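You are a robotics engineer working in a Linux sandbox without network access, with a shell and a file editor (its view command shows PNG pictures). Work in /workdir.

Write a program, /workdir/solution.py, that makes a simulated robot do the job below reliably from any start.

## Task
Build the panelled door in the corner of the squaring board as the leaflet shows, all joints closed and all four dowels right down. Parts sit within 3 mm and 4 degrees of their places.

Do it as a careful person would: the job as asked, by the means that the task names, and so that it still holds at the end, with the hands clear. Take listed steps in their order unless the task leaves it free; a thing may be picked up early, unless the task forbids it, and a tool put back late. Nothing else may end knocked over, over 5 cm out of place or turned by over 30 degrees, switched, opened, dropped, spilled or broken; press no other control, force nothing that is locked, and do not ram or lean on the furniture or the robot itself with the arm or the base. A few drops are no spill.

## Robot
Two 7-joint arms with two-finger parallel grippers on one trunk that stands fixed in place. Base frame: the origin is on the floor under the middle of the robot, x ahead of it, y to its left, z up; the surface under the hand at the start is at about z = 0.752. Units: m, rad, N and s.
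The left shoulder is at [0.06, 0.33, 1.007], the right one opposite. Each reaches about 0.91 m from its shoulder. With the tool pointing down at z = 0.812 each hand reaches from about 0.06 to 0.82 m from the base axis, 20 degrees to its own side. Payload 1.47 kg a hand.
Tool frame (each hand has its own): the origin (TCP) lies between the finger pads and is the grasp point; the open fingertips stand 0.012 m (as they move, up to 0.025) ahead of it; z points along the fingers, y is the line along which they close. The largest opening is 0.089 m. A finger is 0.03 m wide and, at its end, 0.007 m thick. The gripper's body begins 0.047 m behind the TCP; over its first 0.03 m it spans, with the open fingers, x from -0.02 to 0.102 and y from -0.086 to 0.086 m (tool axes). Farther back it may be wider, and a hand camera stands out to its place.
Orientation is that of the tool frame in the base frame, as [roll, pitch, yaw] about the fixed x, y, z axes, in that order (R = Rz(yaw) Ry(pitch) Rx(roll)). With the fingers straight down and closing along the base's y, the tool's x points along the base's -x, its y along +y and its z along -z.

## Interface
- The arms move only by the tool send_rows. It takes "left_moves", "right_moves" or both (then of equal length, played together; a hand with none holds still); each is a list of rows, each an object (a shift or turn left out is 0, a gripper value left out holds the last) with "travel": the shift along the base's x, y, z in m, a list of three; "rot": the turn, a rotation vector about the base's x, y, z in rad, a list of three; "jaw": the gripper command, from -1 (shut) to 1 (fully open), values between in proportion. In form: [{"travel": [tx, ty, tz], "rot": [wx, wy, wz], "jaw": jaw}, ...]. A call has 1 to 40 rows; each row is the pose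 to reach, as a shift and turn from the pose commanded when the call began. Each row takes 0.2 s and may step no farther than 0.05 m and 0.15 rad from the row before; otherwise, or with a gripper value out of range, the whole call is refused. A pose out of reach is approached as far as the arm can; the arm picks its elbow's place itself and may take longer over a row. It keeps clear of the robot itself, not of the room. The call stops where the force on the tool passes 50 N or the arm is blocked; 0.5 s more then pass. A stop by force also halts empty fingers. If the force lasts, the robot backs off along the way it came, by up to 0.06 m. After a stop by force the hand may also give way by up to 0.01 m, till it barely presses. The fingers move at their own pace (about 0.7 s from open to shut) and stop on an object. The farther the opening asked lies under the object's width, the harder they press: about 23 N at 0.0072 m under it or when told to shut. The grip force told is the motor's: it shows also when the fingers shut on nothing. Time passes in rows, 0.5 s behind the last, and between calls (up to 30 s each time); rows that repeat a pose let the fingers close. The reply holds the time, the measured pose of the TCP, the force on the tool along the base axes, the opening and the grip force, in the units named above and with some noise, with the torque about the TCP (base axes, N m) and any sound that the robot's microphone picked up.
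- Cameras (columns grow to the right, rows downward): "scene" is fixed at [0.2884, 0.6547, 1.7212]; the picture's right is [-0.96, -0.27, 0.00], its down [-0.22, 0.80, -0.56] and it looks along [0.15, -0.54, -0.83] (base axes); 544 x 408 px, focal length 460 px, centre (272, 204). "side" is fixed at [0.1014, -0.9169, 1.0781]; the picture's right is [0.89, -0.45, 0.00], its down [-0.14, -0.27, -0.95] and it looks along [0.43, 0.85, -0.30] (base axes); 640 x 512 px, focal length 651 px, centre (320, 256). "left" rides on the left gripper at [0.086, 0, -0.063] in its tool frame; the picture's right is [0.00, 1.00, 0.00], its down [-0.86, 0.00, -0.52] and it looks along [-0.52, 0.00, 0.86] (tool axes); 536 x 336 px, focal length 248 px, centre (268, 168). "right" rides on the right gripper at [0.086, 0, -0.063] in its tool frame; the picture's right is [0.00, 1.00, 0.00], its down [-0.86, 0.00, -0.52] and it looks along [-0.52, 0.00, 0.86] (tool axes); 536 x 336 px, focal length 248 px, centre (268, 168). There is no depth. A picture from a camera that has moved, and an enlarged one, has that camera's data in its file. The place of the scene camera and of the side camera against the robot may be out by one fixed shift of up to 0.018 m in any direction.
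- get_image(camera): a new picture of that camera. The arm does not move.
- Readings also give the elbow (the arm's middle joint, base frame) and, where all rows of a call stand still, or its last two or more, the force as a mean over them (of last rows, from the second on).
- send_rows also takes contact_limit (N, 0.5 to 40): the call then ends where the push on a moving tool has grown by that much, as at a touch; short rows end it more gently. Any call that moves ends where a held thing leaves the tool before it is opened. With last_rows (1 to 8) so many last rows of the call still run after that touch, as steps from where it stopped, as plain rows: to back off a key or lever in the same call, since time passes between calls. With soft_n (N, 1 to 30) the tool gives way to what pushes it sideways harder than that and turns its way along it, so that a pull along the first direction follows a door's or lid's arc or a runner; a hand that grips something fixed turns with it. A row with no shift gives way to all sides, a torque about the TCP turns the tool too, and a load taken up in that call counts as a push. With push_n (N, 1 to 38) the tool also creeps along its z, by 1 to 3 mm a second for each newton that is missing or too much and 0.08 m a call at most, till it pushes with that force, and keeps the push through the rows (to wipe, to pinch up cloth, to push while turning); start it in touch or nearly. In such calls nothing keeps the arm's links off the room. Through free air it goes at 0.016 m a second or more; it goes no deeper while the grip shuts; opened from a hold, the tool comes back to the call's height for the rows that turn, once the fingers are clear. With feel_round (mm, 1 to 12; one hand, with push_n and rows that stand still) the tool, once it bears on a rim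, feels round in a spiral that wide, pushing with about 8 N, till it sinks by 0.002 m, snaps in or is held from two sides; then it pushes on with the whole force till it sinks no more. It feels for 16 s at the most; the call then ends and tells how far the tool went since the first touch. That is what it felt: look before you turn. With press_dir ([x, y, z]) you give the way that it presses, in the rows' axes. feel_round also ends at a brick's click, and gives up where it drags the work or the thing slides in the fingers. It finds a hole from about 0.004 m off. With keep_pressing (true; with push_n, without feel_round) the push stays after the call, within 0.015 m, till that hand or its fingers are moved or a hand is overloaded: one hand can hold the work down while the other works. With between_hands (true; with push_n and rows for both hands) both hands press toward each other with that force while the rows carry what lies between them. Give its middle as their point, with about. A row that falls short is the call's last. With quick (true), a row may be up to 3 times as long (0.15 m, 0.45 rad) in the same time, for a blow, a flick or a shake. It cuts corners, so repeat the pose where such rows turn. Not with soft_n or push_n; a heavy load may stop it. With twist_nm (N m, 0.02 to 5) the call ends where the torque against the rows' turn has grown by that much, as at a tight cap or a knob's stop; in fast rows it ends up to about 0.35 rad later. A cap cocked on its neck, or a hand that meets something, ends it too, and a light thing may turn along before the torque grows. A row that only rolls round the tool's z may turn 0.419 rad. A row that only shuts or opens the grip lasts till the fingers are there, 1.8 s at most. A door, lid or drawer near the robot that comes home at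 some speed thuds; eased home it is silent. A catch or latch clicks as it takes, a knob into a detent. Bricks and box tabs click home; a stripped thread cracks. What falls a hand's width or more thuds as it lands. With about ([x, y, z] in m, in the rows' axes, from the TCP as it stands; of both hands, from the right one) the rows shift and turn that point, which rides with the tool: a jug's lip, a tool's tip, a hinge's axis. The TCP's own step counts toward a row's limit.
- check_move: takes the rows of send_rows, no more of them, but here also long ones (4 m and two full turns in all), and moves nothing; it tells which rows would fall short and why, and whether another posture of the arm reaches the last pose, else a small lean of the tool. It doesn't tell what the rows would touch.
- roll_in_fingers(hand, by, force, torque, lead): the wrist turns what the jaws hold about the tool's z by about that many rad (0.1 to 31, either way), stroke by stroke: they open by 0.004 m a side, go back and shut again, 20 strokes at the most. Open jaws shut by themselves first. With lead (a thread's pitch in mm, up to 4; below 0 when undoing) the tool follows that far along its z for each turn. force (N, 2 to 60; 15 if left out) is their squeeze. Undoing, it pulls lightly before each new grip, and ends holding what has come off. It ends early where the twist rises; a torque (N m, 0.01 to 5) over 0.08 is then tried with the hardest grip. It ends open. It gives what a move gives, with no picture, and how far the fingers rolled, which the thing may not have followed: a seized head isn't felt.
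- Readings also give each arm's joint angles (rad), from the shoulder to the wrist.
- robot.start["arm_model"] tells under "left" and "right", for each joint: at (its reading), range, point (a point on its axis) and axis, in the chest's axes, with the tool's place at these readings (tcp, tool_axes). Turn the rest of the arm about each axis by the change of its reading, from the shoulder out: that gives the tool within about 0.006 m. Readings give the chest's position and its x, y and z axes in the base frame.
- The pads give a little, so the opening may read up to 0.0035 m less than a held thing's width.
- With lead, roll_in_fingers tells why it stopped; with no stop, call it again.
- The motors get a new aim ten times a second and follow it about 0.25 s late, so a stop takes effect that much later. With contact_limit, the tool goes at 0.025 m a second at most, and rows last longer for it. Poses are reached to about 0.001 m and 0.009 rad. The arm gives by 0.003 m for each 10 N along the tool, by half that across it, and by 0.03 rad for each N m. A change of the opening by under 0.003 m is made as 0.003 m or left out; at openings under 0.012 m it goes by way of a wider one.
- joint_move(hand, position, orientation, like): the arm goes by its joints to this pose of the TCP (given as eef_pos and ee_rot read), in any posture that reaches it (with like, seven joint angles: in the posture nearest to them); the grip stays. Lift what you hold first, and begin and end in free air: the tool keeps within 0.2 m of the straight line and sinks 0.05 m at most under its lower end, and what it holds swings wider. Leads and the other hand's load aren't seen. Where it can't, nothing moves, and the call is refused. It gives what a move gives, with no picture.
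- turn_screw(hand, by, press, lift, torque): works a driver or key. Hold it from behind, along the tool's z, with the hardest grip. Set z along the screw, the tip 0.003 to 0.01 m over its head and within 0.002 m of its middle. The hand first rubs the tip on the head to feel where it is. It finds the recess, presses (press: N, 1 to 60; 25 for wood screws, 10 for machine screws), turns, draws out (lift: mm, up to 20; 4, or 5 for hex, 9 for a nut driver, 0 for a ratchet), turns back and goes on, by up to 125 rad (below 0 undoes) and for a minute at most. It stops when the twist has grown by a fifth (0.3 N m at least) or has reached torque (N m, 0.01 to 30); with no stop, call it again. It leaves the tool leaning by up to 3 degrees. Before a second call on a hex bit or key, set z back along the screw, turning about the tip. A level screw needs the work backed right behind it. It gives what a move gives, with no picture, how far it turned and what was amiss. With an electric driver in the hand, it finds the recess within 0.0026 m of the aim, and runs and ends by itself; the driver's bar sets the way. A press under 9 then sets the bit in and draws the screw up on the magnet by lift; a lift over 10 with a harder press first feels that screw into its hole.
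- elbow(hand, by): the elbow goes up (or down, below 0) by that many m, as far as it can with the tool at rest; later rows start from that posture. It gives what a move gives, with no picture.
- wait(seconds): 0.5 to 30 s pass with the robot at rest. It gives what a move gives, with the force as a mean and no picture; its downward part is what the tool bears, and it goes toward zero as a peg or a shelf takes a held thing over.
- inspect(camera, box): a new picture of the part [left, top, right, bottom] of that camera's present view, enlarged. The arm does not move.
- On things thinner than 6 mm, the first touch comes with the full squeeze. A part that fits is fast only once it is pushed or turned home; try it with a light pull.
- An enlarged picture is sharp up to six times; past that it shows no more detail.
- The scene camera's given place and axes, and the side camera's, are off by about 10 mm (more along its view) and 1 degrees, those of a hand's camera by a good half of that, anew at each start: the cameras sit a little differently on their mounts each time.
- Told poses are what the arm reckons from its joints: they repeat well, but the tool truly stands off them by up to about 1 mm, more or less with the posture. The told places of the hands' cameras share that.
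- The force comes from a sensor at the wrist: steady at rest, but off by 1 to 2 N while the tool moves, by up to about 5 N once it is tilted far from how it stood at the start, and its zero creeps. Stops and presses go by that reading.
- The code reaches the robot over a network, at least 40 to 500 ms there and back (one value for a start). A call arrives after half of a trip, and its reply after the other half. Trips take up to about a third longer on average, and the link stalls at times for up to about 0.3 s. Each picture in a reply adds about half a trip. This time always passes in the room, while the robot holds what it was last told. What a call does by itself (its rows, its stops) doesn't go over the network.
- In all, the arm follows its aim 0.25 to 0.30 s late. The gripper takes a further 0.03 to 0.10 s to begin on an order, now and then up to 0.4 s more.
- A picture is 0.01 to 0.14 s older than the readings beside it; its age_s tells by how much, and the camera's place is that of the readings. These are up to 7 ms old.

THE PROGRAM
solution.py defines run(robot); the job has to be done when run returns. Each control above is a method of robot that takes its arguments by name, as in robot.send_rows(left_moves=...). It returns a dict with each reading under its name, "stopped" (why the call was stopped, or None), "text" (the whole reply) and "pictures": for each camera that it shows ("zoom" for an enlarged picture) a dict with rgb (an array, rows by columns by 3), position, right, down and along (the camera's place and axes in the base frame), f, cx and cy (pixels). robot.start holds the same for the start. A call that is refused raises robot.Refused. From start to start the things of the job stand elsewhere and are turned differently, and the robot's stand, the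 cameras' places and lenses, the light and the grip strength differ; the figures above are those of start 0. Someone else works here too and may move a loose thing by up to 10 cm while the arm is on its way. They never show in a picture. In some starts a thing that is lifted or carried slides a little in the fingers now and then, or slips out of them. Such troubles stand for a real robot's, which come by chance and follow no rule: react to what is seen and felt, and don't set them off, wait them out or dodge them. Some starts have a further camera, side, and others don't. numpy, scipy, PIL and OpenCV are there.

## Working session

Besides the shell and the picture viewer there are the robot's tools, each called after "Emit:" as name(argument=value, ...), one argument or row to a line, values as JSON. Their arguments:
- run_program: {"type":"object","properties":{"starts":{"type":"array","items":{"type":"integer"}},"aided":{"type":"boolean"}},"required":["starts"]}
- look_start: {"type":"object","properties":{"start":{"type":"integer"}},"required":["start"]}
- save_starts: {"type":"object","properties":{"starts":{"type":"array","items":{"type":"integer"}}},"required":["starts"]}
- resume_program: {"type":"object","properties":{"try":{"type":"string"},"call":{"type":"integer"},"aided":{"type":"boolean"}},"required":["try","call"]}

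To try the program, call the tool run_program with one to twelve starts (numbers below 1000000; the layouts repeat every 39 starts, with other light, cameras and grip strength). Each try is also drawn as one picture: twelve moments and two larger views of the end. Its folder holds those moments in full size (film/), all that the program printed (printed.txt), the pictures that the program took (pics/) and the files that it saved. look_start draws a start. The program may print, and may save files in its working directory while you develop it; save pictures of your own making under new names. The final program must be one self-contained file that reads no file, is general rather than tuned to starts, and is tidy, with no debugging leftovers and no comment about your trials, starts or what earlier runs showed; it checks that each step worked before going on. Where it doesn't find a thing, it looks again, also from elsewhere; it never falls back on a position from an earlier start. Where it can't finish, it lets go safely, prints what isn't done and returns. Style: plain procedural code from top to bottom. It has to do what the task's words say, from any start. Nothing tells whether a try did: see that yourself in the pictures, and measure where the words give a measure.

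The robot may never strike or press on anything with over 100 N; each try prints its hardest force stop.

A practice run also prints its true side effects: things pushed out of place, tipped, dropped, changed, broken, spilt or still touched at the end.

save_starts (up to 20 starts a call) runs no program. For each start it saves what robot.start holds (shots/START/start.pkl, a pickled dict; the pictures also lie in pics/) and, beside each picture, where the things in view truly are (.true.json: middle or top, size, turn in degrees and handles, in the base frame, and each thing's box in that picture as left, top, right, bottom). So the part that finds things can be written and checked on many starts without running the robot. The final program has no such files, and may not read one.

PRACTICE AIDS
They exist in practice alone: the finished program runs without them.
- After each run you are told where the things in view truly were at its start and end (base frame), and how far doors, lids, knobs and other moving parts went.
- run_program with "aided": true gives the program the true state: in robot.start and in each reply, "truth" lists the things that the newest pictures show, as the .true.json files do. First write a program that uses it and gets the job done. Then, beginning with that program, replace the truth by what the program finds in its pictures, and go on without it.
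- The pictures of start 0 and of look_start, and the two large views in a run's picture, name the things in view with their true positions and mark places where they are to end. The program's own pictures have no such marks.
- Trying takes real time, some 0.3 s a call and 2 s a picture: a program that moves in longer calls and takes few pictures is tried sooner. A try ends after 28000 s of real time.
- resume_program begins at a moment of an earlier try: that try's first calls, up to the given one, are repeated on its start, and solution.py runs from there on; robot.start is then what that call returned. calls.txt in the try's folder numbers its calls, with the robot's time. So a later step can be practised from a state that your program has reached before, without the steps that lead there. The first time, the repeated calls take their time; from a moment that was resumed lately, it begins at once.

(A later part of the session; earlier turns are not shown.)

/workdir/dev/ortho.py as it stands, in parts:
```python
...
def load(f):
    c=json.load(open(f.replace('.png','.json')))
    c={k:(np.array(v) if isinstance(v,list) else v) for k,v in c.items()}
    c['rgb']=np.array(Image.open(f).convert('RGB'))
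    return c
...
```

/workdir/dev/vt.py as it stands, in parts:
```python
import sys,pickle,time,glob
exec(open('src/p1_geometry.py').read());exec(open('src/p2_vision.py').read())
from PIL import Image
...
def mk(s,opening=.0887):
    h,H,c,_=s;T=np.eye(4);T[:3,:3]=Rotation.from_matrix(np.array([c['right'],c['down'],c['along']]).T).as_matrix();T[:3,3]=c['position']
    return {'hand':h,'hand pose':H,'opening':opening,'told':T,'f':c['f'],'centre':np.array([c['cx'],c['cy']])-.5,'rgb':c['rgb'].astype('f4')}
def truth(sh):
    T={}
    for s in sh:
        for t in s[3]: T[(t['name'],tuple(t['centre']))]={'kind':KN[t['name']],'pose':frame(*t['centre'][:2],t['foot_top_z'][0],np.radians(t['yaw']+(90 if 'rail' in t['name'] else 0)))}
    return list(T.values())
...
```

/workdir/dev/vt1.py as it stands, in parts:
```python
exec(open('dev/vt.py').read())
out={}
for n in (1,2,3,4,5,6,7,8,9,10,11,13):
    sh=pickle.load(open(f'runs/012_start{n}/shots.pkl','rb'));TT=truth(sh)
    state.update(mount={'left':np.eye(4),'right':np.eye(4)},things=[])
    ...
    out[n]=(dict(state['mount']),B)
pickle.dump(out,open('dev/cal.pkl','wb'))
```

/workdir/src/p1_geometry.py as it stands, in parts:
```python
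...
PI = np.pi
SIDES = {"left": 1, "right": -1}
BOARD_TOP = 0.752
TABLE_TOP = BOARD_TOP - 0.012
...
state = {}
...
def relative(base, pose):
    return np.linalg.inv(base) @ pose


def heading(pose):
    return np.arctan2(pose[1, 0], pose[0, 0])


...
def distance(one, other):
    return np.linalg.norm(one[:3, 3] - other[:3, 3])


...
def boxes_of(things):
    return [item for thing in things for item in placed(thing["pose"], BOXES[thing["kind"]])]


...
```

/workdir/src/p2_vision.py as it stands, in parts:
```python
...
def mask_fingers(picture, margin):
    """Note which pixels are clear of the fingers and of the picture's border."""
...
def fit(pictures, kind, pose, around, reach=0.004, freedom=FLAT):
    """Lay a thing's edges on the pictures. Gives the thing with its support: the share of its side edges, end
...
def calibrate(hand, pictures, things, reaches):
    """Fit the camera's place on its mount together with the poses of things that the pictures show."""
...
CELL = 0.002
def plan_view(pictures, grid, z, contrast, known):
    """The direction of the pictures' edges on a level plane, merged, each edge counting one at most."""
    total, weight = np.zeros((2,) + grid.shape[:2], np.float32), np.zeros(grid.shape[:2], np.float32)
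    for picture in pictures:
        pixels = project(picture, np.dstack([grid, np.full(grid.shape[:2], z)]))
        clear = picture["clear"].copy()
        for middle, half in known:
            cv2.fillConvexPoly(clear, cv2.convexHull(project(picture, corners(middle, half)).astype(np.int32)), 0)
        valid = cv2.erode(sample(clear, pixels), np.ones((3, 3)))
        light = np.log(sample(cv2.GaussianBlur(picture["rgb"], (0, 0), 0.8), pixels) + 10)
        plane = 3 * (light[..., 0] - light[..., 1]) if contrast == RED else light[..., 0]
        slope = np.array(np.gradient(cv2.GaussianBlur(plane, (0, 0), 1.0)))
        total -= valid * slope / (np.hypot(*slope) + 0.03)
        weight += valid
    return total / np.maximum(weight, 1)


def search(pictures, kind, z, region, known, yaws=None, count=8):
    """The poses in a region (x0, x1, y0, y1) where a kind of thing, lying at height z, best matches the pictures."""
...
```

View /tmp/a.png

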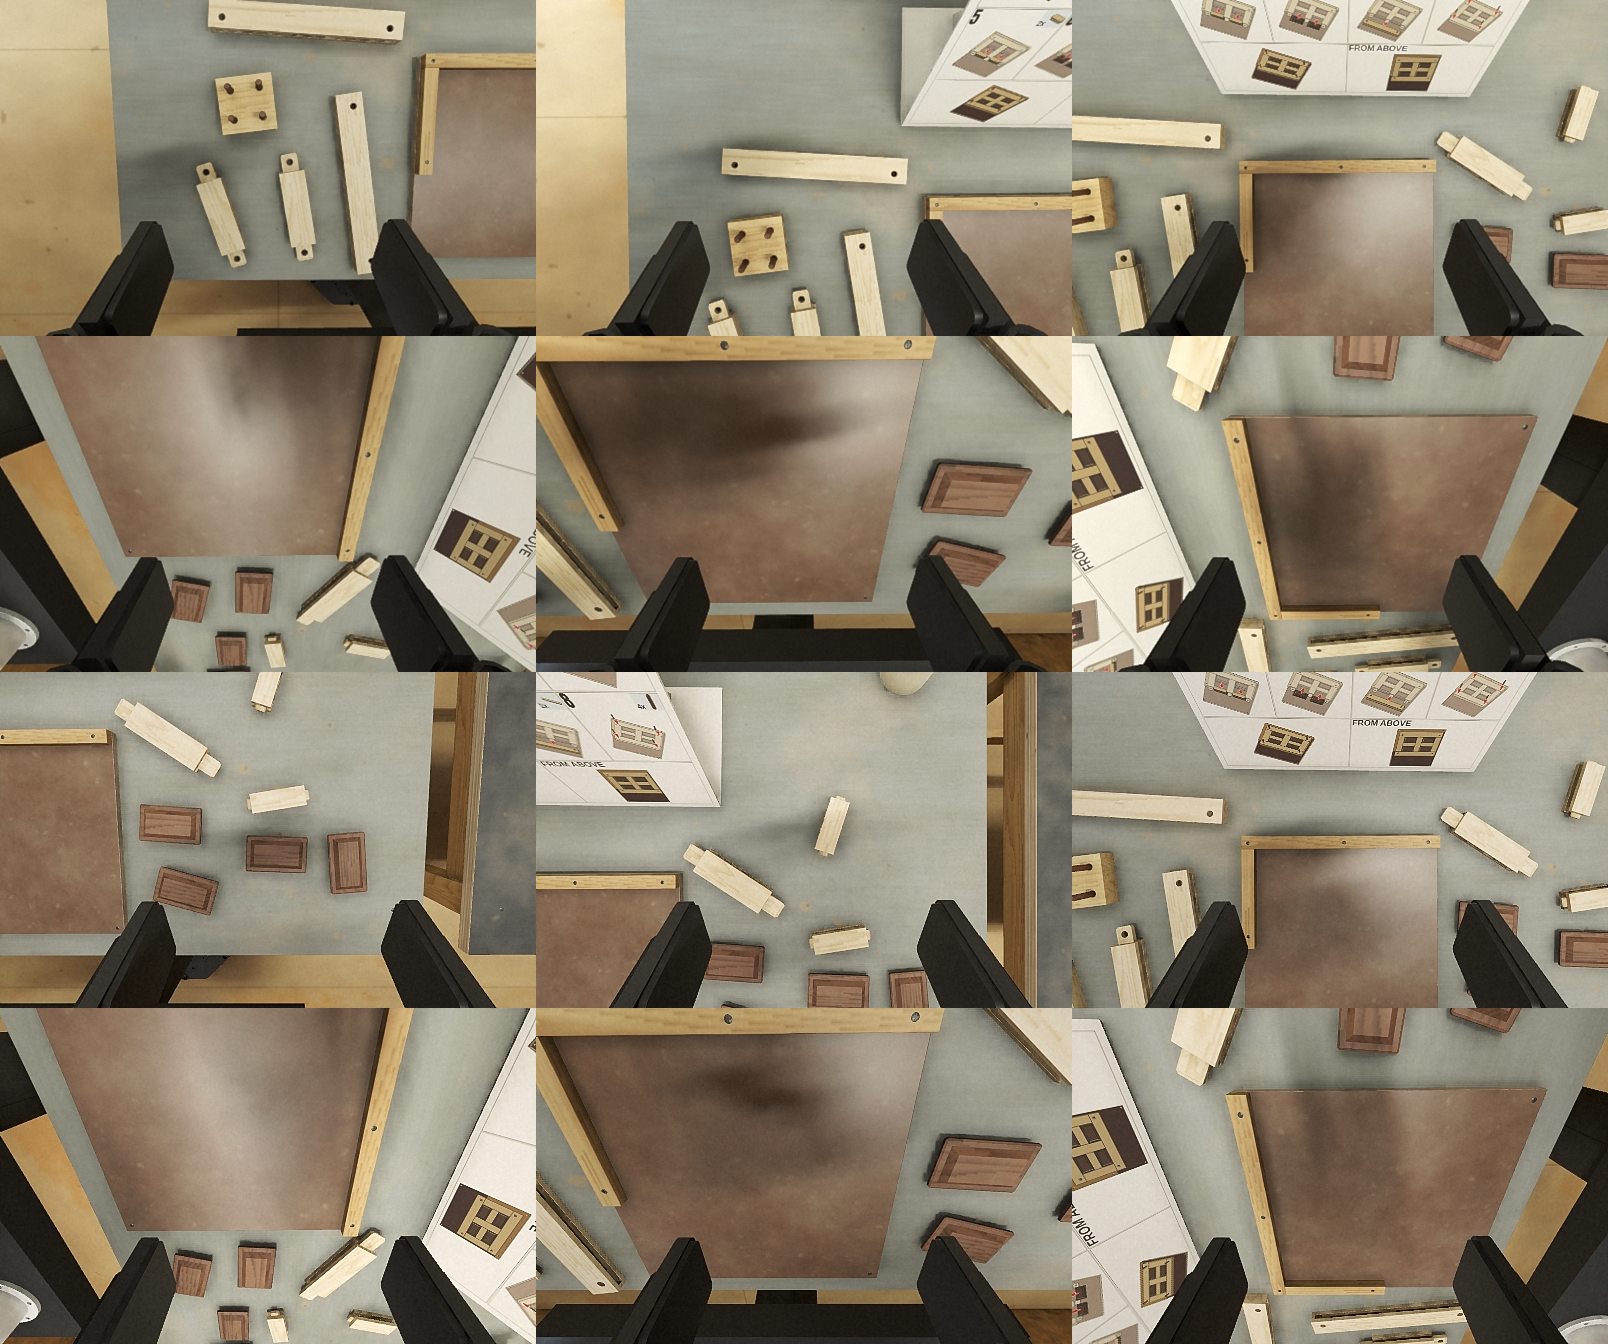

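```bash
cd /workdir && cat > dev/vt2.py <<'E'
exec(open('dev/vt.py').read())
src=open('src/p2_vision.py').read()
for name,expr in (('R','light[..., 0]'),('2R-B','2 * light[..., 0] - light[..., 2]'),('1.5R-.5B','1.5 * light[..., 0] - .5*light[..., 2]')):
    exec(src.replace('else light[..., 0]\n','else '+expr+'\n'))
    cal=pickle.load(open('dev/cal.pkl','rb'));res=[]
    for n in (1,2,3,4,5,6,7,8,9,10,11,13):
        sh=pickle.load(open(f'runs/012_start{n}/shots.pkl','rb'))
        state.update(mount={'left':np.eye(4),'right':np.eye(4)},things=[])
        for h in SIDES:
            ps=[mk(s) for s in sh if s[0]==h]
            for p in ps: mask_fingers(p,.008)
            c=search([ps[2]],'board',BOARD_TOP,(.5,.9,-.15,.3),[],(PI-.2,PI+.2),3);sc=state['scores']
            res.append((n,round(distance(c[0],cal[n][1]['left'])*1e3),*np.round(sc[:2],2)))
    print(name,' | '.join(' '.join(map(str,r)) for r in res))
E
python dev/vt2.py
```

```text
R 1 5 0.65 0.3 | 1 3 0.72 0.33 | 2 5 0.42 0.3 | 2 7 0.43 0.29 | 3 5 0.62 0.31 | 3 2 0.62 0.3 | 4 3 0.44 0.31 | 4 1 0.36 0.27 | 5 3 0.54 0.27 | 5 6 0.53 0.28 | 6 7 0.52 0.31 | 6 4 0.53 0.33 | 7 5 0.46 0.29 | 7 2 0.45 0.3 | 8 5 0.7 0.33 | 8 5 0.63 0.32 | 9 3 0.25 0.2 | 9 43 0.21 0.21 | 10 3 0.54 0.33 | 10 7 0.56 0.33 | 11 13 0.67 0.27 | 11 14 0.61 0.26 | 13 7 0.47 0.32 | 13 6 0.43 0.29
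2R-B 1 4 0.68 0.33 | 1 3 0.75 0.34 | 2 5 0.45 0.3 | 2 7 0.46 0.31 | 3 5 0.66 0.34 | 3 2 0.65 0.32 | 4 3 0.47 0.32 | 4 1 0.39 0.29 | 5 3 0.58 0.26 | 5 6 0.57 0.27 | 6 7 0.59 0.35 | 6 4 0.6 0.36 | 7 5 0.49 0.31 | 7 3 0.48 0.31 | 8 5 0.73 0.34 | 8 5 0.66 0.34 | 9 3 0.29 0.21 | 9 6 0.25 0.23 | 10 3 0.59 0.35 | 10 7 0.6 0.36 | 11 13 0.71 0.31 | 11 14 0.64 0.26 | 13 7 0.5 0.36 | 13 6 0.46 0.34
1.5R-.5B 1 4 0.67 0.31 | 1 3 0.74 0.33 | 2 5 0.44 0.3 | 2 7 0.45 0.3 | 3 5 0.64 0.33 | 3 2 0.64 0.31 | 4 3 0.46 0.32 | 4 1 0.38 0.27 | 5 3 0.56 0.26 | 5 6 0.56 0.28 | 6 7 0.57 0.33 | 6 4 0.58 0.35 | 7 5 0.48 0.3 | 7 3 0.47 0.3 | 8 5 0.72 0.34 | 8 5 0.64 0.33 | 9 3 0.27 0.21 | 9 6 0.24 0.22 | 10 3 0.57 0.34 | 10 7 0.58 0.35 | 11 13 0.69 0.29 | 11 14 0.63 0.26 | 13 7 0.49 0.33 | 13 6 0.45 0.3
```

```bash
cd /workdir && cat > dev/vt2.py <<'E'
exec(open('dev/vt.py').read())
src=open('src/p2_vision.py').read()
for name,expr,cell in (('R','light[..., 0]',.004),('2R-B','2 * light[..., 0] - light[..., 2]',.004),('2R-B','2 * light[..., 0] - light[..., 2]',.005)):
    exec(src.replace('else light[..., 0]\n','else '+expr+'\n'));CELL=cell
    cal=pickle.load(open('dev/cal.pkl','rb'));res=[]
    for n in (1,2,3,4,5,6,7,8,9,10,11,13):
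        sh=pickle.load(open(f'runs/012_start{n}/shots.pkl','rb'))
        state.update(mount={'left':np.eye(4),'right':np.eye(4)},things=[])
        for h in SIDES:
            ps=[mk(s) for s in sh if s[0]==h]
            for p in ps: mask_fingers(p,.008)
            c=search([ps[2]],'board',BOARD_TOP,(.5,.9,-.15,.3),[],(PI-.2,PI+.2),3);sc=state['scores']
            res.append((n,round(distance(c[0],cal[n][1]['left'])*1e3),*np.round(sc[:2],2)))
    print(name,cell,' | '.join(' '.join(map(str,r)) for r in res))
print([np.round(cal[9][0][h][:3,3]*1e3,1) for h in SIDES])
E
python dev/vt2.py; python - <<'E'
import pickle,numpy as np
L=pickle.load(open('/workdir/dev/layouts.pkl','rb'));print(type(L)); k=list(L)[0] if isinstance(L,dict) else 0; print(k,L[k] if not isinstance(L[k],dict) else {a:(b if not isinstance(b,list) else b[:2]) for a,b in L[k].items()})
E
```

```text
R 0.004 1 3 0.71 0.32 | 1 3 0.75 0.33 | 2 6 0.43 0.31 | 2 7 0.45 0.31 | 3 2 0.68 0.35 | 3 2 0.69 0.34 | 4 3 0.45 0.33 | 4 3 0.42 0.31 | 5 5 0.55 0.32 | 5 8 0.54 0.34 | 6 6 0.53 0.31 | 6 3 0.54 0.32 | 7 9 0.54 0.34 | 7 2 0.5 0.32 | 8 5 0.73 0.35 | 8 5 0.7 0.34 | 9 1 0.25 0.2 | 9 43 0.21 0.21 | 10 2 0.56 0.34 | 10 9 0.57 0.33 | 11 11 0.68 0.29 | 11 14 0.68 0.29 | 13 7 0.5 0.34 | 13 8 0.47 0.34
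2R-B 0.004 1 6 0.74 0.34 | 1 3 0.77 0.34 | 2 6 0.46 0.31 | 2 8 0.48 0.31 | 3 2 0.72 0.37 | 3 2 0.73 0.36 | 4 3 0.48 0.33 | 4 3 0.45 0.32 | 5 5 0.59 0.32 | 5 5 0.59 0.33 | 6 9 0.6 0.35 | 6 3 0.61 0.37 | 7 9 0.58 0.36 | 7 2 0.53 0.34 | 8 5 0.76 0.36 | 8 5 0.73 0.36 | 9 1 0.29 0.22 | 9 11 0.26 0.24 | 10 2 0.61 0.37 | 10 9 0.62 0.36 | 11 11 0.73 0.3 | 11 14 0.72 0.31 | 13 5 0.53 0.4 | 13 8 0.5 0.37
2R-B 0.005 1 5 0.75 0.37 | 1 2 0.77 0.38 | 2 6 0.46 0.31 | 2 8 0.47 0.33 | 3 5 0.73 0.39 | 3 2 0.72 0.38 | 4 3 0.48 0.37 | 4 3 0.45 0.33 | 5 3 0.59 0.37 | 5 7 0.58 0.34 | 6 9 0.6 0.4 | 6 6 0.61 0.41 | 7 8 0.58 0.39 | 7 3 0.53 0.36 | 8 3 0.76 0.36 | 8 3 0.73 0.38 | 9 3 0.29 0.22 | 9 6 0.25 0.23 | 10 2 0.61 0.4 | 10 9 0.61 0.4 | 11 13 0.74 0.3 | 11 11 0.73 0.3 | 13 5 0.53 0.4 | 13 9 0.51 0.38
[array([-2.5,  0.8,  3.2]), array([-3.1, -1.2,  6.9])]
<class 'dict'>
0 [{'name': 'door stile', 'centre': [0.517, 0.17, 0.75], 'size': [0.29, 0.04, 0.02], 'yaw': 1.0, 'tilt': 0, 'foot_top_z': [0.74, 0.76], 'box': [0, 173, 59, 269]}, {'name': 'end rail', 'centre': [0.525, 0.436, 0.75], 'size': [0.04, 0.178, 0.02], 'yaw': 53.0, 'tilt': 0, 'foot_top_z': [0.74, 0.76], 'box': [135, 173, 194, 243]}, {'name': 'short muntin', 'centre': [0.468, -0.541, 0.75], 'size': [0.097, 0.03, 0.02], 'yaw': -173.0, 'tilt': 0, 'foot_top_z': [0.74, 0.76]}, {'name': 'raised panel', 'centre': [0.521, -0.296, 0.75], 'size': [0.097, 0.058, 0.02], 'yaw': -111.0, 'tilt': 0, 'foot_top_z': [0.74, 0.76]}, {'name': 'raised panel', 'centre': [0.404, -0.283, 0.75], 'size': [0.097, 0.058, 0.02], 'yaw': -108.0, 'tilt': 0, 'foot_top_z': [0.74, 0.76]}, {'name': 'door stile', 'centre': [0.695, 0.246, 0.75], 'size': [0.29, 0.04, 0.02], 'yaw': 1.0, 'tilt': 0, 'foot_top_z': [0.74, 0.76], 'box': [41, 219, 112, 314]}, {'name': 'end rail',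 'centre': [0.381, 0.359, 0.75], 'size': [0.04, 0.178, 0.02], 'yaw': 1.0, 'tilt': 0, 'foot_top_z': [0.74, 0.76], 'box': [18, 117, 151, 149]}, {'name': 'short muntin', 'centre': [0.545, -0.42, 0.75], 'size': [0.097, 0.03, 0.02], 'yaw': -90.0, 'tilt': 0, 'foot_top_z': [0.74, 0.76]}, {'name': 'raised panel', 'centre': [0.478, -0.43, 0.75], 'size': [0.097, 0.058, 0.02], 'yaw': -82.0, 'tilt': 0, 'foot_top_z': [0.74, 0.76]}, {'name': 'raised panel', 'centre': [0.388, -0.421, 0.75], 'size': [0.097, 0.058, 0.02], 'yaw': -88.0, 'tilt': 0, 'foot_top_z': [0.74, 0.76]}, {'name': 'lock rail', 'centre': [0.62, -0.386, 0.75], 'size': [0.04, 0.178, 0.02], 'yaw': -6.0, 'tilt': 0, 'foot_top_z': [0.74, 0.76]}, {'name': 'walnut dowel', 'centre': [0.658, 0.391, 0.771], 'size': [0.01, 0.01, 0.05], 'yaw': -89.0, 'tilt': 0, 'foot_top_z': [0.746, 0.796]}, {'name': 'walnut dowel', 'centre': [0.702, 0.392, 0.771], 'size': [0.01, 0.01, 0.05], 'yaw': -89.0, 'tilt': 0, 'foot_top_z': [0.746, 0.796]}, {'name': 'walnut dowel', 'centre': [0.659, 0.347, 0.771], 'size': [0.01, 0.01, 0.05], 'yaw': -89.0, 'tilt': 0, 'foot_top_z': [0.746, 0.796]}, {'name': 'walnut dowel', 'centre': [0.703, 0.348, 0.771], 'size': [0.01, 0.01, 0.05], 'yaw': -89.0, 'tilt': 0, 'foot_top_z': [0.746, 0.796]}, {'name': 'leaflet', 'centre': [0.843, -0.165, 0.873], 'size': [0.42, 0.193, 0.265], 'yaw': -98.0, 'tilt': 0, 'foot_top_z': [0.74, 1.005], 'box': [0, 293, 46, 336]}]
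```

```bash
cd /workdir && python - <<'E'
exec(open('dev/vt.py').read())
rows=[]
for n in (9,2,4):
    sh=pickle.load(open(f'runs/012_start{n}/shots.pkl','rb'))
    im=sh[8][2]['rgb'][130:336,130:400].astype('f4');L=np.log(im+10)
    f=lambda a,lo,hi:np.repeat(np.clip((a-lo)/(hi-lo)*255,0,255)[...,None],3,2)
    rows.append(np.hstack([im,f(L[...,0],4.3,5.6),f(L[...,0]-L[...,2],-.2,.8),f(L[...,0]-L[...,1],-.1,.4)]))
Image.fromarray(cv2.resize(np.vstack(rows).astype('u1'),None,fx=1.5,fy=1.5)).save('/tmp/a.png')
E
```

```text
(no output)
```

View /tmp/a.png

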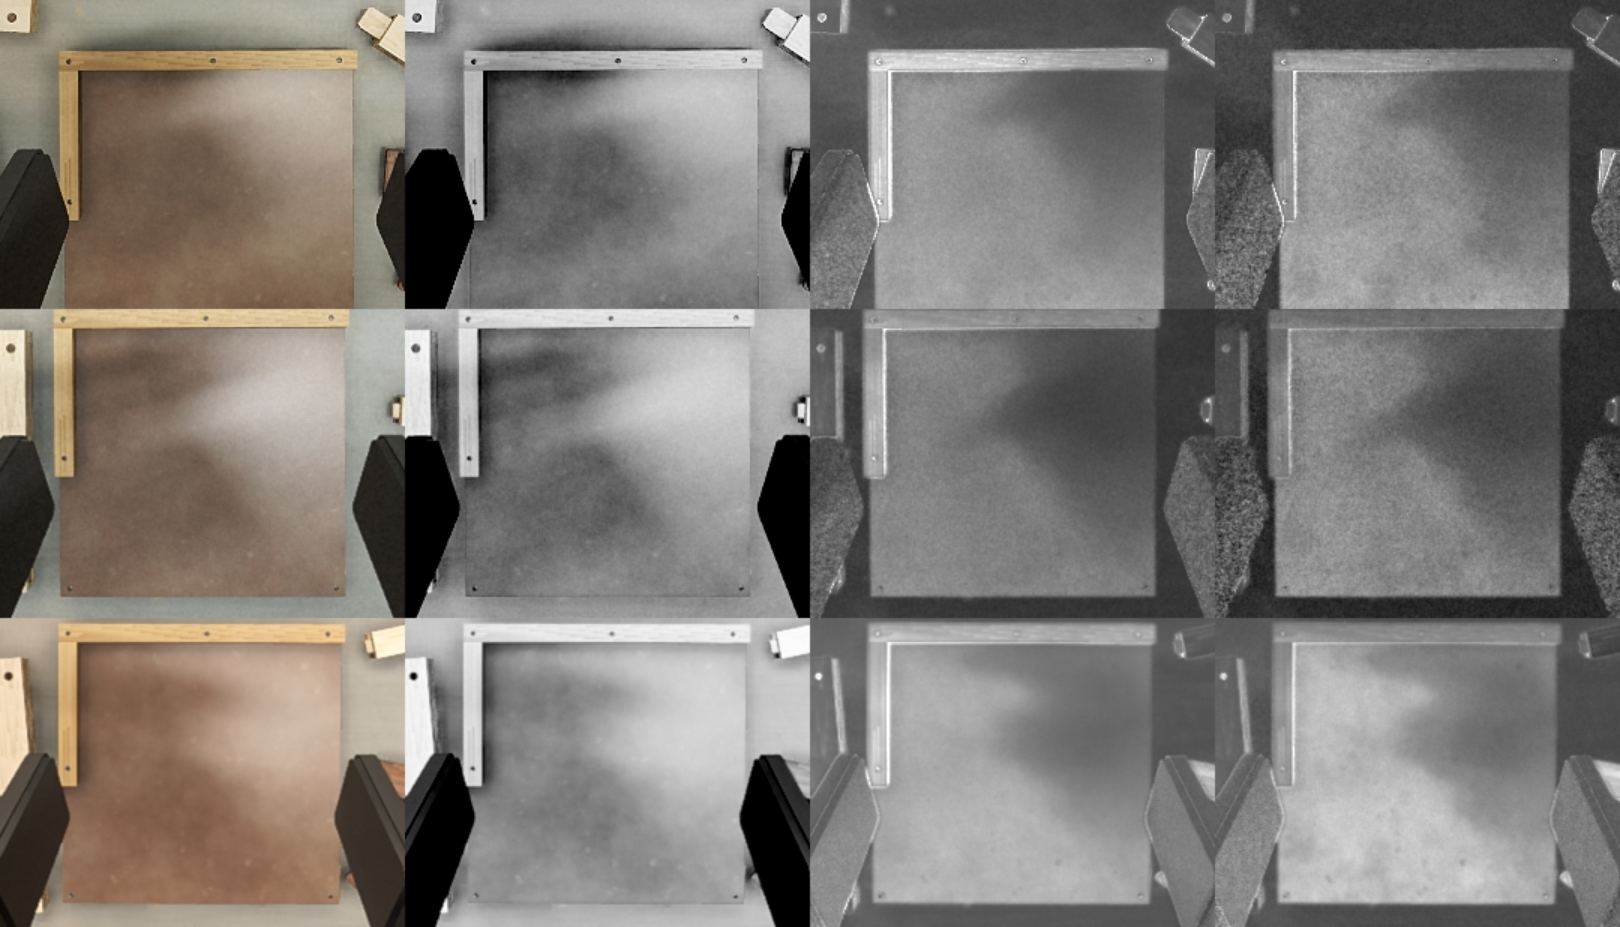

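```bash
cd /workdir && cat > dev/vt3.py <<'E'
exec(open('dev/vt.py').read())
cal=pickle.load(open('dev/cal.pkl','rb'))
def well_seen(t): return np.nan_to_num(t['support'][:2]).min()
for n in map(int,sys.argv[1:]):
    sh=pickle.load(open(f'runs/012_start{n}/shots.pkl','rb'));TT=truth(sh)
    state.update(mount={'left':np.eye(4),'right':np.eye(4)},things=[])
    P=[];t0=time.time()
    for h in SIDES:
        ps=[mk(s) for s in sh if s[0]==h]
        for p in ps: mask_fingers(p,.008)
        c=search(ps,'board',BOARD_TOP,(.5,.9,-.15,.3),[],(PI-.2,PI+.2),3);sc=state['scores']
        b=fit(ps,'board',c[0],[],.008);state['things']=[b]
        calibrate(h,ps,[b],(.014,.014,.01,.007,.005,.003,.002,.002))
        for p in ps: mask_fingers(p,.002)
        P+=ps
        print(n,h,np.round(sc,2),np.round(fit(ps,'board',b['pose'],[])['support'],2),end=' ')
        cal[n][0][h]=state['mount'][h];cal[n][1][h]=b['pose']
    print(round(time.time()-t0,1))
    P=[p for i,p in enumerate(P) if i%6<3]
    c=search(P,'leaflet',TABLE_TOP,(.65,1.05,-.45,.45),boxes_of([b]),(-.6,.6),3);sc=state['scores']
    L=[fit(P,'leaflet',q,[b],.006) for q in c];T=[t for t in TT if t['kind']=='leaflet'][0]
    print('  leaflet',np.round(sc,2),[(np.round(l['support'][:2],2),round(l['seen'],2),np.round(relative(l['pose'],T['pose'])[:2,3],3),round(np.degrees(heading(relative(l['pose'],T['pose']))))) for l in L[:2]])
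    state['things'].append(L[0])
    for kind in ('stile','lock rail','holder','panel','muntin'):
        t0=time.time()
        c=search(P,kind,TABLE_TOP,(.25,.95,-.75,.75),boxes_of(state['things']),count=8);sc=state['scores'];t1=time.time()
        o=[]
        for q,s in zip(c,sc):
            f=fit(P,kind,q,state['things'])
            tt=[t for t in TT if t['kind'][-4:]==kind[-4:] and distance(t['pose'],f['pose'])<.005]
            o.append(f"{'T' if tt else 'f'}{s:.2f}/{f['support'][0]:.2f},{f['support'][1]:.2f}".replace('0.','.'))
            if tt: state['things'].append(f)
        print('  ',kind,' '.join(o),round(t1-t0,1),round(time.time()-t1,1))
pickle.dump(cal,open('dev/cal.pkl','wb'))
E
python dev/vt3.py 1 2 3 4 5 6 7 8 9 10 11 13
```

```text
1 left [0.46 0.27 0.26] [1.  0.9 nan] 1 right [0.75 0.31 0.3 ] [0.88 0.95  nan] 4.5
  leaflet [0.83 0.75 0.36] [(array([0.67, 1.  ]), np.float64(2.32), array([0.095, 0.001]), -90), (array([0.  , 0.92]), np.float64(1.48), array([ 0.095, -0.038]), -90)]
   stile T.86/1.00,1.00 T.85/.99,1.00 f.43/.95,1.00 f.39/.65,.54 f.39/.92,.00 f.37/.26,.75 f.37/.36,.46 f.36/.49,.53 2.5 1.0
   lock rail T.83/1.00,1.00 T.77/.90,.94 T.77/.96,.75 f.40/.65,.20 f.33/.27,.39 f.33/.38,.26 f.32/.70,.10 f.31/.39,.30 2.5 1.0
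   holder T.80/.98,.93 f.34/.65,.16 f.33/.41,.24 f.33/.51,.50 f.33/.38,.19 f.32/.46,.31 f.32/.26,.39 f.31/.25,.57 1.2 0.9
   panel T.69/1.00,.86 T.69/.91,.98 T.62/.90,.79 T.60/.95,.88 f.38/.46,.28 f.37/.36,.23 f.36/.46,.25 f.36/.17,.17 2.3 1.0
   muntin T.80/.98,.70 T.60/1.00,.79 f.39/.53,.17 f.37/.38,.33 f.37/.48,.25 f.37/.44,.38 f.36/.44,.22 f.36/.47,.42 1.3 0.7
2 left [0.69 0.39 0.31] [0.97 0.99  nan] 2 right [0.58 0.33 0.3 ] [0.97 1.    nan] 4.1
  leaflet [0.75 0.46 0.43] [(array([0.97, 0.98]), np.float64(3.08), array([ 0.097, -0.   ]), -90), (array([0.01, 0.63]), np.float64(1.02), array([ 0.097, -0.178]), -90)]
   stile T.79/.98,.83 f.54/.95,.86 T.51/.98,.96 f.45/.67,.74 f.43/.89,.29 f.40/.34,.49 f.39/.40,.40 f.38/.81,.14 3.2 0.9
   lock rail T.78/1.00,.92 T.75/1.00,.89 T.74/.98,.82 f.41/.91,.60 f.35/.74,.10 f.31/.75,.50 f.30/.18,.29 f.30/.79,.07 2.5 0.5
   holder T.80/.85,.92 f.33/.56,.53 f.33/.50,.12 f.32/.38,.28 f.30/.21,.39 f.29/.41,.76 f.29/.00,.67 f.28/.00,.72 0.8 0.9
   panel T.70/.99,1.00 T.65/.98,.89 T.63/.95,.85 T.59/.88,.97 f.39/.46,.28 f.36/.31,.34 f.35/.37,.30 f.35/.35,.23 3.6 0.7
   muntin T.78/1.00,.97 T.75/.99,.93 f.37/.59,.17 f.34/.29,.38 f.34/.25,.38 f.34/.41,.17 f.34/.19,.25 f.33/.28,.09 1.5 0.5
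3 left [0.4  0.24 0.23] [0.94 1.    nan] 3 right [0.57 0.32 0.3 ] [0.94 1.    nan] 3.3
  leaflet [0.81 0.78 0.75] [(array([0.8, 1. ]), np.float64(2.84), array([0.096, 0.001]), -90), (array([0.01, 0.96]), np.float64(1.6), array([ 0.096, -0.019]), -90)]
   stile T.81/.99,1.00 T.81/1.00,1.00 f.41/.50,.71 f.40/.72,.67 f.40/.48,.32 f.39/.86,.71 f.37/.92,.05 f.36/.65,.89 2.2 1.0
   lock rail T.80/.99,.95 T.77/1.00,1.00 T.76/.99,.96 f.34/.74,.20 f.32/.47,.20 f.31/.13,.47 f.31/.81,.06 f.30/.58,.20 2.9 1.0
   holder T.75/.90,1.00 f.35/.56,.23 f.34/.10,.64 f.33/.62,.72 f.31/.30,.27 f.30/.53,.41 f.30/.55,.35 f.30/.28,.24 1.1 0.5
   panel T.69/.91,.89 T.69/.87,.94 T.63/.91,.96 T.61/.95,.95 f.38/.39,.35 f.35/.33,.54 f.35/.39,.57 f.34/.38,.41 2.3 0.7
   muntin T.75/.97,1.00 T.74/1.00,1.00 f.37/.28,.38 f.36/.53,.38 f.34/.59,.62 f.34/.31,.50 f.33/.50,.57 f.32/.34,.50 1.0 0.5
4 left [0.75 0.33 0.32] [0.99 1.    nan] 4 right [0.59 0.31 0.29] [0.94 1.    nan] 3.3
  leaflet [0.84 0.4  0.38] [(array([0.78, 1.  ]), np.float64(2.84), array([ 0.095, -0.001]), -90), (array([0.01, 0.46]), np.float64(0.74), array([0.096, 0.225]), -90)]
   stile T.81/.99,1.00 T.52/1.00,1.00 f.50/.89,1.00 f.38/.81,.08 f.37/.56,.20 f.37/.73,1.00 f.36/.49,.53 f.36/.48,.09 2.0 1.1
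   lock rail T.80/1.00,1.00 T.77/1.00,1.00 T.70/.99,.93 f.38/.45,.17 f.32/.46,.36 f.31/.73,.33 f.31/.72,.10 f.30/.30,.30 2.1 0.8
   holder T.82/1.00,1.00 f.34/.53,.62 f.32/.24,.43 f.31/.26,.59 f.29/.67,.00 f.28/.50,.38 f.27/.36,.28 f.26/.19,.50 1.2 0.7
   panel T.61/.80,1.00 T.59/.93,.89 T.56/.88,.96 T.38/.60,.87 f.38/.36,.41 f.36/.51,.16 f.36/.39,.34 f.35/.31,.34 2.0 1.0
   muntin T.76/1.00,.97 T.72/.83,.93 f.39/.52,.80 f.34/.50,.50 f.34/.46,.17 f.33/.41,.38 f.33/.48,.60 f.32/.56,.25 1.3 0.5
5 left [0.69 0.38 0.32] [0.9  0.98  nan] 5 right [0.44 0.27 0.26] [0.88 0.99  nan] 5.2
  leaflet [0.79 0.52 0.46] [(array([0.82, 0.9 ]), np.float64(2.74), array([0.096, 0.   ]), -90), (array([0.06, 0.6 ]), np.float64(1.08), array([0.095, 0.156]), -89)]
   stile T.66/.97,.91 T.49/1.00,1.00 f.47/.51,.51 f.46/.64,.69 f.42/.73,1.00 f.41/.31,.43 f.39/.45,.33 f.37/.94,nan 2.4 0.8
   lock rail T.79/.96,1.00 T.77/1.00,.88 T.72/.89,1.00 f.32/.37,.14 f.32/.47,.22 f.32/.44,.43 f.31/.65,.13 f.30/.44,.60 3.0 1.0
   holder T.76/.97,.80 f.32/.71,.00 f.32/.50,.22 f.31/.28,.50 f.30/.52,.47 f.30/.25,.36 f.28/.29,.33 f.27/.53,.28 1.5 0.6
   panel T.62/.86,1.00 T.61/.90,.93 T.57/.93,.92 f.38/.28,.18 T.37/.84,1.00 f.37/.26,.37 f.36/.32,.18 f.36/.37,.28 3.5 1.1
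   muntin T.72/1.00,1.00 T.72/.87,.92 f.38/.55,.40 f.37/.31,.25 f.36/.50,.17 f.33/.38,.17 f.31/.22,.33 f.31/.44,.12 1.4 0.8
6 left [0.55 0.31 0.29] [0.97 0.97  nan] 6 right [0.63 0.4  0.32] [0.96 1.    nan] 5.5
  leaflet [0.73 0.72 0.7 ] [(array([0.87, 0.76]), np.float64(3.14), array([ 0.096, -0.001]), -90), (array([0.04, 0.73]), np.float64(1.58), array([ 0.096, -0.015]), -90)]
   stile T.84/.98,1.00 T.81/.98,1.00 f.45/.66,.71 f.43/.33,.87 f.42/.89,.19 f.39/.95,.00 f.38/.25,.94 f.37/.94,.00 2.7 0.9
   lock rail T.79/.98,.75 T.77/1.00,.92 T.43/1.00,1.00 f.41/.60,.60 f.30/.27,.50 f.30/.47,.40 f.30/.77,.22 f.30/.24,.43 2.2 0.5
   holder T.80/.96,.90 f.32/.05,.80 f.31/.19,.97 f.31/.19,1.00 f.31/.12,.91 f.29/.28,.58 f.29/.06,.45 f.28/.47,.50 0.8 0.6
   panel T.72/.98,.95 T.66/.83,.95 T.62/.89,1.00 f.37/.40,.53 T.37/.60,.64 f.36/.46,.54 f.35/.57,nan f.35/.47,.30 2.1 0.8
   muntin T.79/1.00,.89 T.78/.99,1.00 f.37/1.00,.50 f.35/.32,.16 f.35/.19,.12 f.32/nan,.75 f.28/.25,.40 f.28/.55,.75 1.1 0.7
7 left [0.35 0.26 0.24] [0.97 0.93  nan] 7 right [0.59 0.37 0.33] [0.98 1.    nan] 4.0
  leaflet [0.74 0.74 0.73] [(array([0.63, 0.72]), np.float64(1.98), array([0.096, 0.001]), -89), (array([0.31, 0.71]), np.float64(1.56), array([0.095, 0.01 ]), -90)]
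   stile T.83/.85,.80 T.82/1.00,.76 f.61/.85,1.00 f.46/.84,.71 f.41/.49,.20 f.41/.46,.20 f.37/.23,.26 f.36/.31,.14 4.0 1.3
   lock rail T.82/.89,.82 T.78/.76,.79 T.72/.84,.96 f.31/.37,.44 f.30/.63,.50 f.30/.73,.00 f.29/.28,.42 f.29/.47,.00 2.6 0.8
   holder T.79/.77,.78 f.36/.47,.40 f.34/.56,.59 f.33/.45,.24 f.32/.50,.28 f.31/.55,.06 f.31/.41,.19 f.30/.47,.66 1.1 0.8
   panel T.64/.80,.74 T.64/.96,.73 T.63/.91,1.00 T.60/.88,.94 f.36/.27,.86 f.36/.27,.30 f.35/.33,.31 f.35/.33,.36 2.3 0.9
   muntin T.76/1.00,1.00 T.76/1.00,.81 f.40/.59,.50 f.38/.34,.38 f.36/.78,.25 f.36/.50,.22 f.35/.50,.50 f.35/.38,.25 1.9 1.0
8 left [0.65 0.3  0.29] [0.9  0.97  nan] 8 right [0.44 0.27 0.24] [0.9  0.97  nan] 4.1
  leaflet [0.82 0.77 0.38] [(array([0.95, 1.  ]), np.float64(3.1), array([ 0.097, -0.001]), -90), (array([0.03, 0.96]), np.float64(1.62), array([ 0.097, -0.021]), -90)]
   stile T.81/.85,1.00 T.54/.95,1.00 f.46/.55,.33 f.44/.38,.77 f.43/.53,.43 f.42/.46,.29 f.39/.65,.71 f.37/.76,.00 2.5 0.6
   lock rail T.79/.88,1.00 T.77/1.00,.91 T.75/.94,.96 f.48/.78,.60 f.38/.39,.60 f.38/.62,.50 f.36/.43,.60 f.34/.32,.20 2.8 1.4
   holder T.76/1.00,.91 f.36/.38,.52 f.32/.12,.76 f.31/.50,.42 f.30/.15,.15 f.30/.30,.46 f.29/.39,.48 f.29/.26,.56 1.3 1.1
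   panel T.68/1.00,1.00 T.68/.98,.85 T.64/.91,.93 T.63/.97,.98 f.46/.46,.31 f.35/.24,.36 f.35/.43,.52 f.34/.27,.30 3.4 1.1
   muntin T.77/.93,1.00 T.72/1.00,.83 f.42/.34,.71 f.39/.38,.25 f.38/.34,.38 f.37/.47,.12 f.36/.43,.83 f.36/.19,.38 1.4 0.5
9 left [0.59 0.26 0.24] [0.98 0.99  nan] 9 right [0.47 0.26 0.23] [0.99 1.    nan] 5.9
  leaflet [0.77 0.52 0.52] [(array([0.99, 0.91]), np.float64(3.02), array([ 0.096, -0.   ]), -90), (array([0.1 , 0.68]), np.float64(1.4), array([ 0.2  , -0.278]), -87)]
   stile T.83/1.00,1.00 T.56/1.00,1.00 f.51/.49,.37 f.45/.64,.37 f.41/.67,.07 f.40/.63,.62 f.40/.43,.11 f.38/.51,.14 2.7 0.7
   lock rail T.81/1.00,1.00 T.79/1.00,1.00 T.74/.92,1.00 f.43/.74,.40 f.43/.67,.20 f.35/.76,.30 f.35/.39,.33 f.35/.79,.43 2.4 0.5
   holder T.83/1.00,1.00 f.37/.28,.50 f.34/.85,.44 f.30/.53,.34 f.29/.00,.73 f.29/.23,.38 f.29/.41,.50 f.28/.68,.20 1.1 0.7
   panel T.72/.94,1.00 T.68/.92,.98 T.62/.95,.99 T.59/1.00,1.00 f.37/.48,.36 f.37/.42,.37 f.37/.36,.34 f.36/.45,.31 2.7 0.9
   muntin T.75/.89,.96 T.69/1.00,.86 f.40/.55,.80 f.38/.41,.25 f.37/.44,.38 f.35/.38,.25 f.35/.53,.12 f.34/.22,.38 1.1 0.5
10 left [0.61 0.33 0.3 ] [0.91 0.9   nan] 10 right [0.56 0.35 0.29] [0.97 1.    nan] 4.1
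  leaflet [0.73 0.71 0.7 ] [(array([0.29, 0.66]), np.float64(1.88), array([0.096, 0.012]), -90), (array([0.  , 0.64]), np.float64(1.34), array([0.096, 0.027]), -90)]
   stile T.79/.84,1.00 T.71/.97,1.00 f.38/.57,.55 f.37/.70,.60 f.37/.53,.67 f.36/.94,nan f.36/.84,.00 f.36/.54,.33 4.9 1.2
   lock rail T.77/.96,1.00 T.75/.94,1.00 T.35/1.00,1.00 T.34/.43,.80 f.33/.51,.00 f.30/.73,.00 f.29/.41,.53 f.29/.14,.35 3.6 0.6
   holder T.74/.97,.95 f.33/.24,.44 f.28/.35,.35 f.28/.03,1.00 f.28/.27,.51 f.27/.31,.41 f.26/.29,.32 f.25/.00,.63 0.9 0.6
   panel T.67/1.00,1.00 T.63/.97,.98 T.61/.92,.85 T.58/.93,.77 f.38/.46,.31 f.35/.38,.21 f.34/.35,.36 f.32/.19,.51 2.1 0.9
   muntin T.78/.89,.88 T.78/.84,.92 f.36/.22,.50 f.34/.67,.36 f.31/.55,.19 f.30/nan,.40 f.30/.23,.62 f.30/.50,.50 1.5 0.8
11 left [0.34 0.19 0.19] [0.96 0.99  nan] 11 right [0.39 0.19 0.19] [0.96 0.95  nan] 3.7
  leaflet [0.77 0.59 0.4 ] [(array([0.76, 0.78]), np.float64(2.28), array([ 0.096, -0.001]), -90), (array([0.05, 0.67]), np.float64(1.18), array([0.096, 0.106]), -90)]
   stile T.82/.97,.95 T.82/1.00,.90 f.45/.21,.44 f.41/.58,.29 f.40/.54,.23 f.38/.92,.00 f.37/.89,.26 f.36/.63,.34 3.9 0.6
   lock rail T.78/1.00,.86 T.77/1.00,.93 T.76/.91,.90 f.46/.84,.33 f.39/.40,.71 f.38/.92,.17 f.34/.22,.36 f.33/.92,.25 2.8 1.3
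   holder T.77/.98,.93 f.35/.42,.15 f.34/.24,.61 f.33/.35,.40 f.32/.28,.22 f.30/.19,.34 f.30/.67,.38 f.28/.24,.24 1.0 0.8
   panel T.64/.92,.94 T.63/.85,.93 T.62/.91,.93 T.61/.97,.95 f.39/.23,.27 f.36/.50,.75 f.35/.38,.41 f.35/.20,.41 2.4 1.4
   muntin T.77/.98,.97 T.72/1.00,1.00 f.36/.54,.30 f.36/.28,.33 f.35/.32,.18 f.34/.22,.33 f.32/.58,.10 f.32/.30,.45 2.3 1.2
13 left [0.59 0.33 0.31] [0.93 0.99  nan] 13 right [0.37 0.27 0.25] [0.74 0.99  nan] 5.7
  leaflet [0.79 0.73 0.5 ] [(array([0.92, 1.  ]), np.float64(3.06), array([ 0.095, -0.   ]), -90), (array([0.  , 0.94]), np.float64(1.52), array([ 0.095, -0.043]), -90)]
   stile T.81/.99,1.00 T.80/.88,1.00 f.48/.51,.49 f.47/.83,.78 f.43/.48,.57 f.43/.79,.43 f.40/.82,nan f.40/.37,.43 2.8 0.7
   lock rail T.80/.97,.86 T.75/.91,1.00 T.74/.99,.75 f.30/.65,.10 f.30/.81,.00 f.29/.18,.43 f.29/.84,.00 f.29/.15,.28 2.2 0.7
   holder T.78/.87,1.00 f.34/.59,.38 f.33/.68,.00 f.31/.27,.24 f.31/.56,.50 f.30/.45,.21 f.30/.44,.31 f.28/.27,.22 1.0 0.5
   panel T.64/.93,.86 T.62/.84,.93 T.60/.76,.89 T.60/.90,.78 f.37/.38,.27 f.36/.39,.34 f.36/.53,.27 f.36/.21,.18 1.9 0.7
   muntin T.75/.98,.81 T.70/.83,1.00 f.37/.44,.08 f.34/.39,.25 f.34/.53,.25 f.33/.38,.33 f.32/.39,.12 f.32/.44,.38 1.1 0.5
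```

```bash
cd /workdir && for r in 007 008 009 010 011; do echo == $r; grep -h -B1 -A2 -i 'contact\|touch\|push' runs/${r}_start0/printed.txt | cut -c1-170 | head -24; done; cat runs/011_start0/solution.py | tail -40
```

```text
== 007
== 008
== 009
== 010
== 011
MODEL={'left': {'at': [-0.74508, -0.25342, -0.05463, 2.20034, -0.01449, 1.1952, 2.34991], 'range': [[-3.05433, 3.05433], [-2.02458, 2.05949], [-3.05433, 3.05433], [-0.05236, 3.15905], [-3.05433, 3.05433], [-1.65806, 3.10669], [-3.05433, 3.05433]], 'point': [[0.06, 0.33, 0.0], [0.06, 0.33, 0.0], [0.006, 0.2802, 0.2836], [0.0414, 0.3167, 0.2968], [0.2842, 0.5646, 0.243], [0.2842, 0.5646, 0.243], [0.3375, 0.6187, 0.1459]], 'axis': [[0.0, 0.0, -1.0], [-0.678, 0.735, 0.0], [0.1843, 0.17, -0.9681], [-0.7159, 0.6981, -0.0137], [-0.6529, -0.6623, 0.3676], [-0.7122, 0.702, -0.0002], [0.0004, 0.0007, 1.0]], 'slides': [False, False, False, False, False, False, False], 'tcp': [0.3374, 0.6186, -0.0039], 'tool_axes': [[-1.0, -0.0009, 0.0004], [-0.0009, 1.0, -0.0007], [-0.0004, -0.0007, -1.0]]}, 'right': {'at': [0.74176, -0.1405, -0.2344, 2.01847, -0.03438, 1.25978, -2.62148], 'range': [[-3.05433, 3.05433], [-2.02458, 2.05949], [-3.05433, 3.05433], [-0.05236, 3.15905], [-3.05433, 3.05433], [-1.65806, 3.10669], [-3.05433, 3.05433]], 'point': [[0.06, -0.33, 0.0], [0.06, -0.33, 0.0], [0.0298, -0.3577, 0.2901], [0.0753, -0.3325, 0.2973], [0.3801, -0.161, 0.2663], [0.3801, -0.161, 0.2663], [0.4461, -0.1233, 0.1693]], 'axis': [[0.0, 0.0, 1.0], [-0.6756, 0.7373, 0.0], [-0.1032, -0.0946, 0.9902], [-0.4876, 0.8725, 0.0325], [0.8262, 0.4731, -0.3058], [-0.497, 0.8678, -0.0002], [0.0003, -0.0001, -1.0]], 'slides': [False, False, False, False, False, False, False], 'tcp': [0.4462, -0.1233, 0.0195], 'tool_axes': [[-1.0, 0.0, -0.0003], [0.0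, 1.0, -0.0001], [0.0003, -0.0001, -1.0]]}}
rad=np.radians
def grip(P,w,dx=0,flip=0,pitch=0,clear=.003):
    return P@frame(dx,0,clear+.015*abs(np.sin(pitch)),flip*np.pi,pitch)@frame(z=tip(w))
def fetch(h,P,Q,w,**k):
    G=grip(P,w,**k);H=grip(Q,w,**k)
    jm(h,up(G,.07));move(h,up(G,.025),width=w+.014);move(h,G,contact_limit=5)
    move(h,width=w-.009);move(h,up(G,.07));jm(h,up(H,.06));move(h,up(H,.008));move(h,up(H,-.002),contact_limit=3)
    return H
def leave(h,w):
    move(h,width=w+.010);move(h,up(W['aim'][h],.06))
def on(u,v,yaw=0): return W['B']@frame(u,v,0,yaw)
def pusher(u,v,w,clear=.003): return on(u+.0147,v,np.pi)@frame(z=clear+tip(w))
def push(h,u0,u1,v,w,limit=8,clear=.003):
    jm(h,up(pusher(u0,v,w,clear),.05));snap(h);move(h,pusher(u0,v,w,clear),width=w)
    move(h,pusher(u1,v,w,clear),contact_limit=limit);A=W['aim'][h]
    move(h,A@frame(-.006),A@frame(-.006,0,.07));snap(h)
W['B']=frame(.6461,.0957,.752,np.pi)
def run(robot):
    begin(robot)
    W['jaw']['right']=.0
    T=lambda x,y,a:frame(x,y,.74,rad(a))
    jm('right',frame(.33,-.52,1.0))
    h='left'
    fetch(h,T(.694,.2465,.87),on(.232,.145,-np.pi/2),.04);snap(h);leave(h,.04)
    push(h,.262,.19,.145,.07,limit=10)
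    K=T(.6796,.3704,1.1)
    for (a,b),(u,v),mode in(((-1,-1),(.177,.02),0),((-1,1),(.025,.02),1),((1,-1),(.177,.27),2)):
        G=frame(*(K@[a*.022,b*.022,0,1])[:2],.778+tip(.01))
        H=frame(*on(u,v)[:2,3],.752+.032+tip(.01))
        jm(h,up(G,.07));snap(h);move(h,up(G,.025),width=.024);move(h,G,contact_limit=4);move(h,width=.001);move(h,up(G,.06));snap(h)
        if mode==1: H=frame(.0015)@H
        if mode==2: H=frame(0,.0015)@H
        jm(h,up(H,.05));move(h,up(H,.025));snap(h)
        if mode==0:
            move(h,up(H,.011),contact_limit=4);move(h,width=.024);snap(h);move(h,width=.001);move(h,up(H,.03),contact_limit=15);snap(h)
        move(h,up(H,-.003),contact_limit=8);snap(h)
        if W['aim'][h][2,3]>H[2,3]+.002:
            move(h,hold=5,push_n=8,soft_n=2);snap(h)
        leave(h,.014);snap(h)
```

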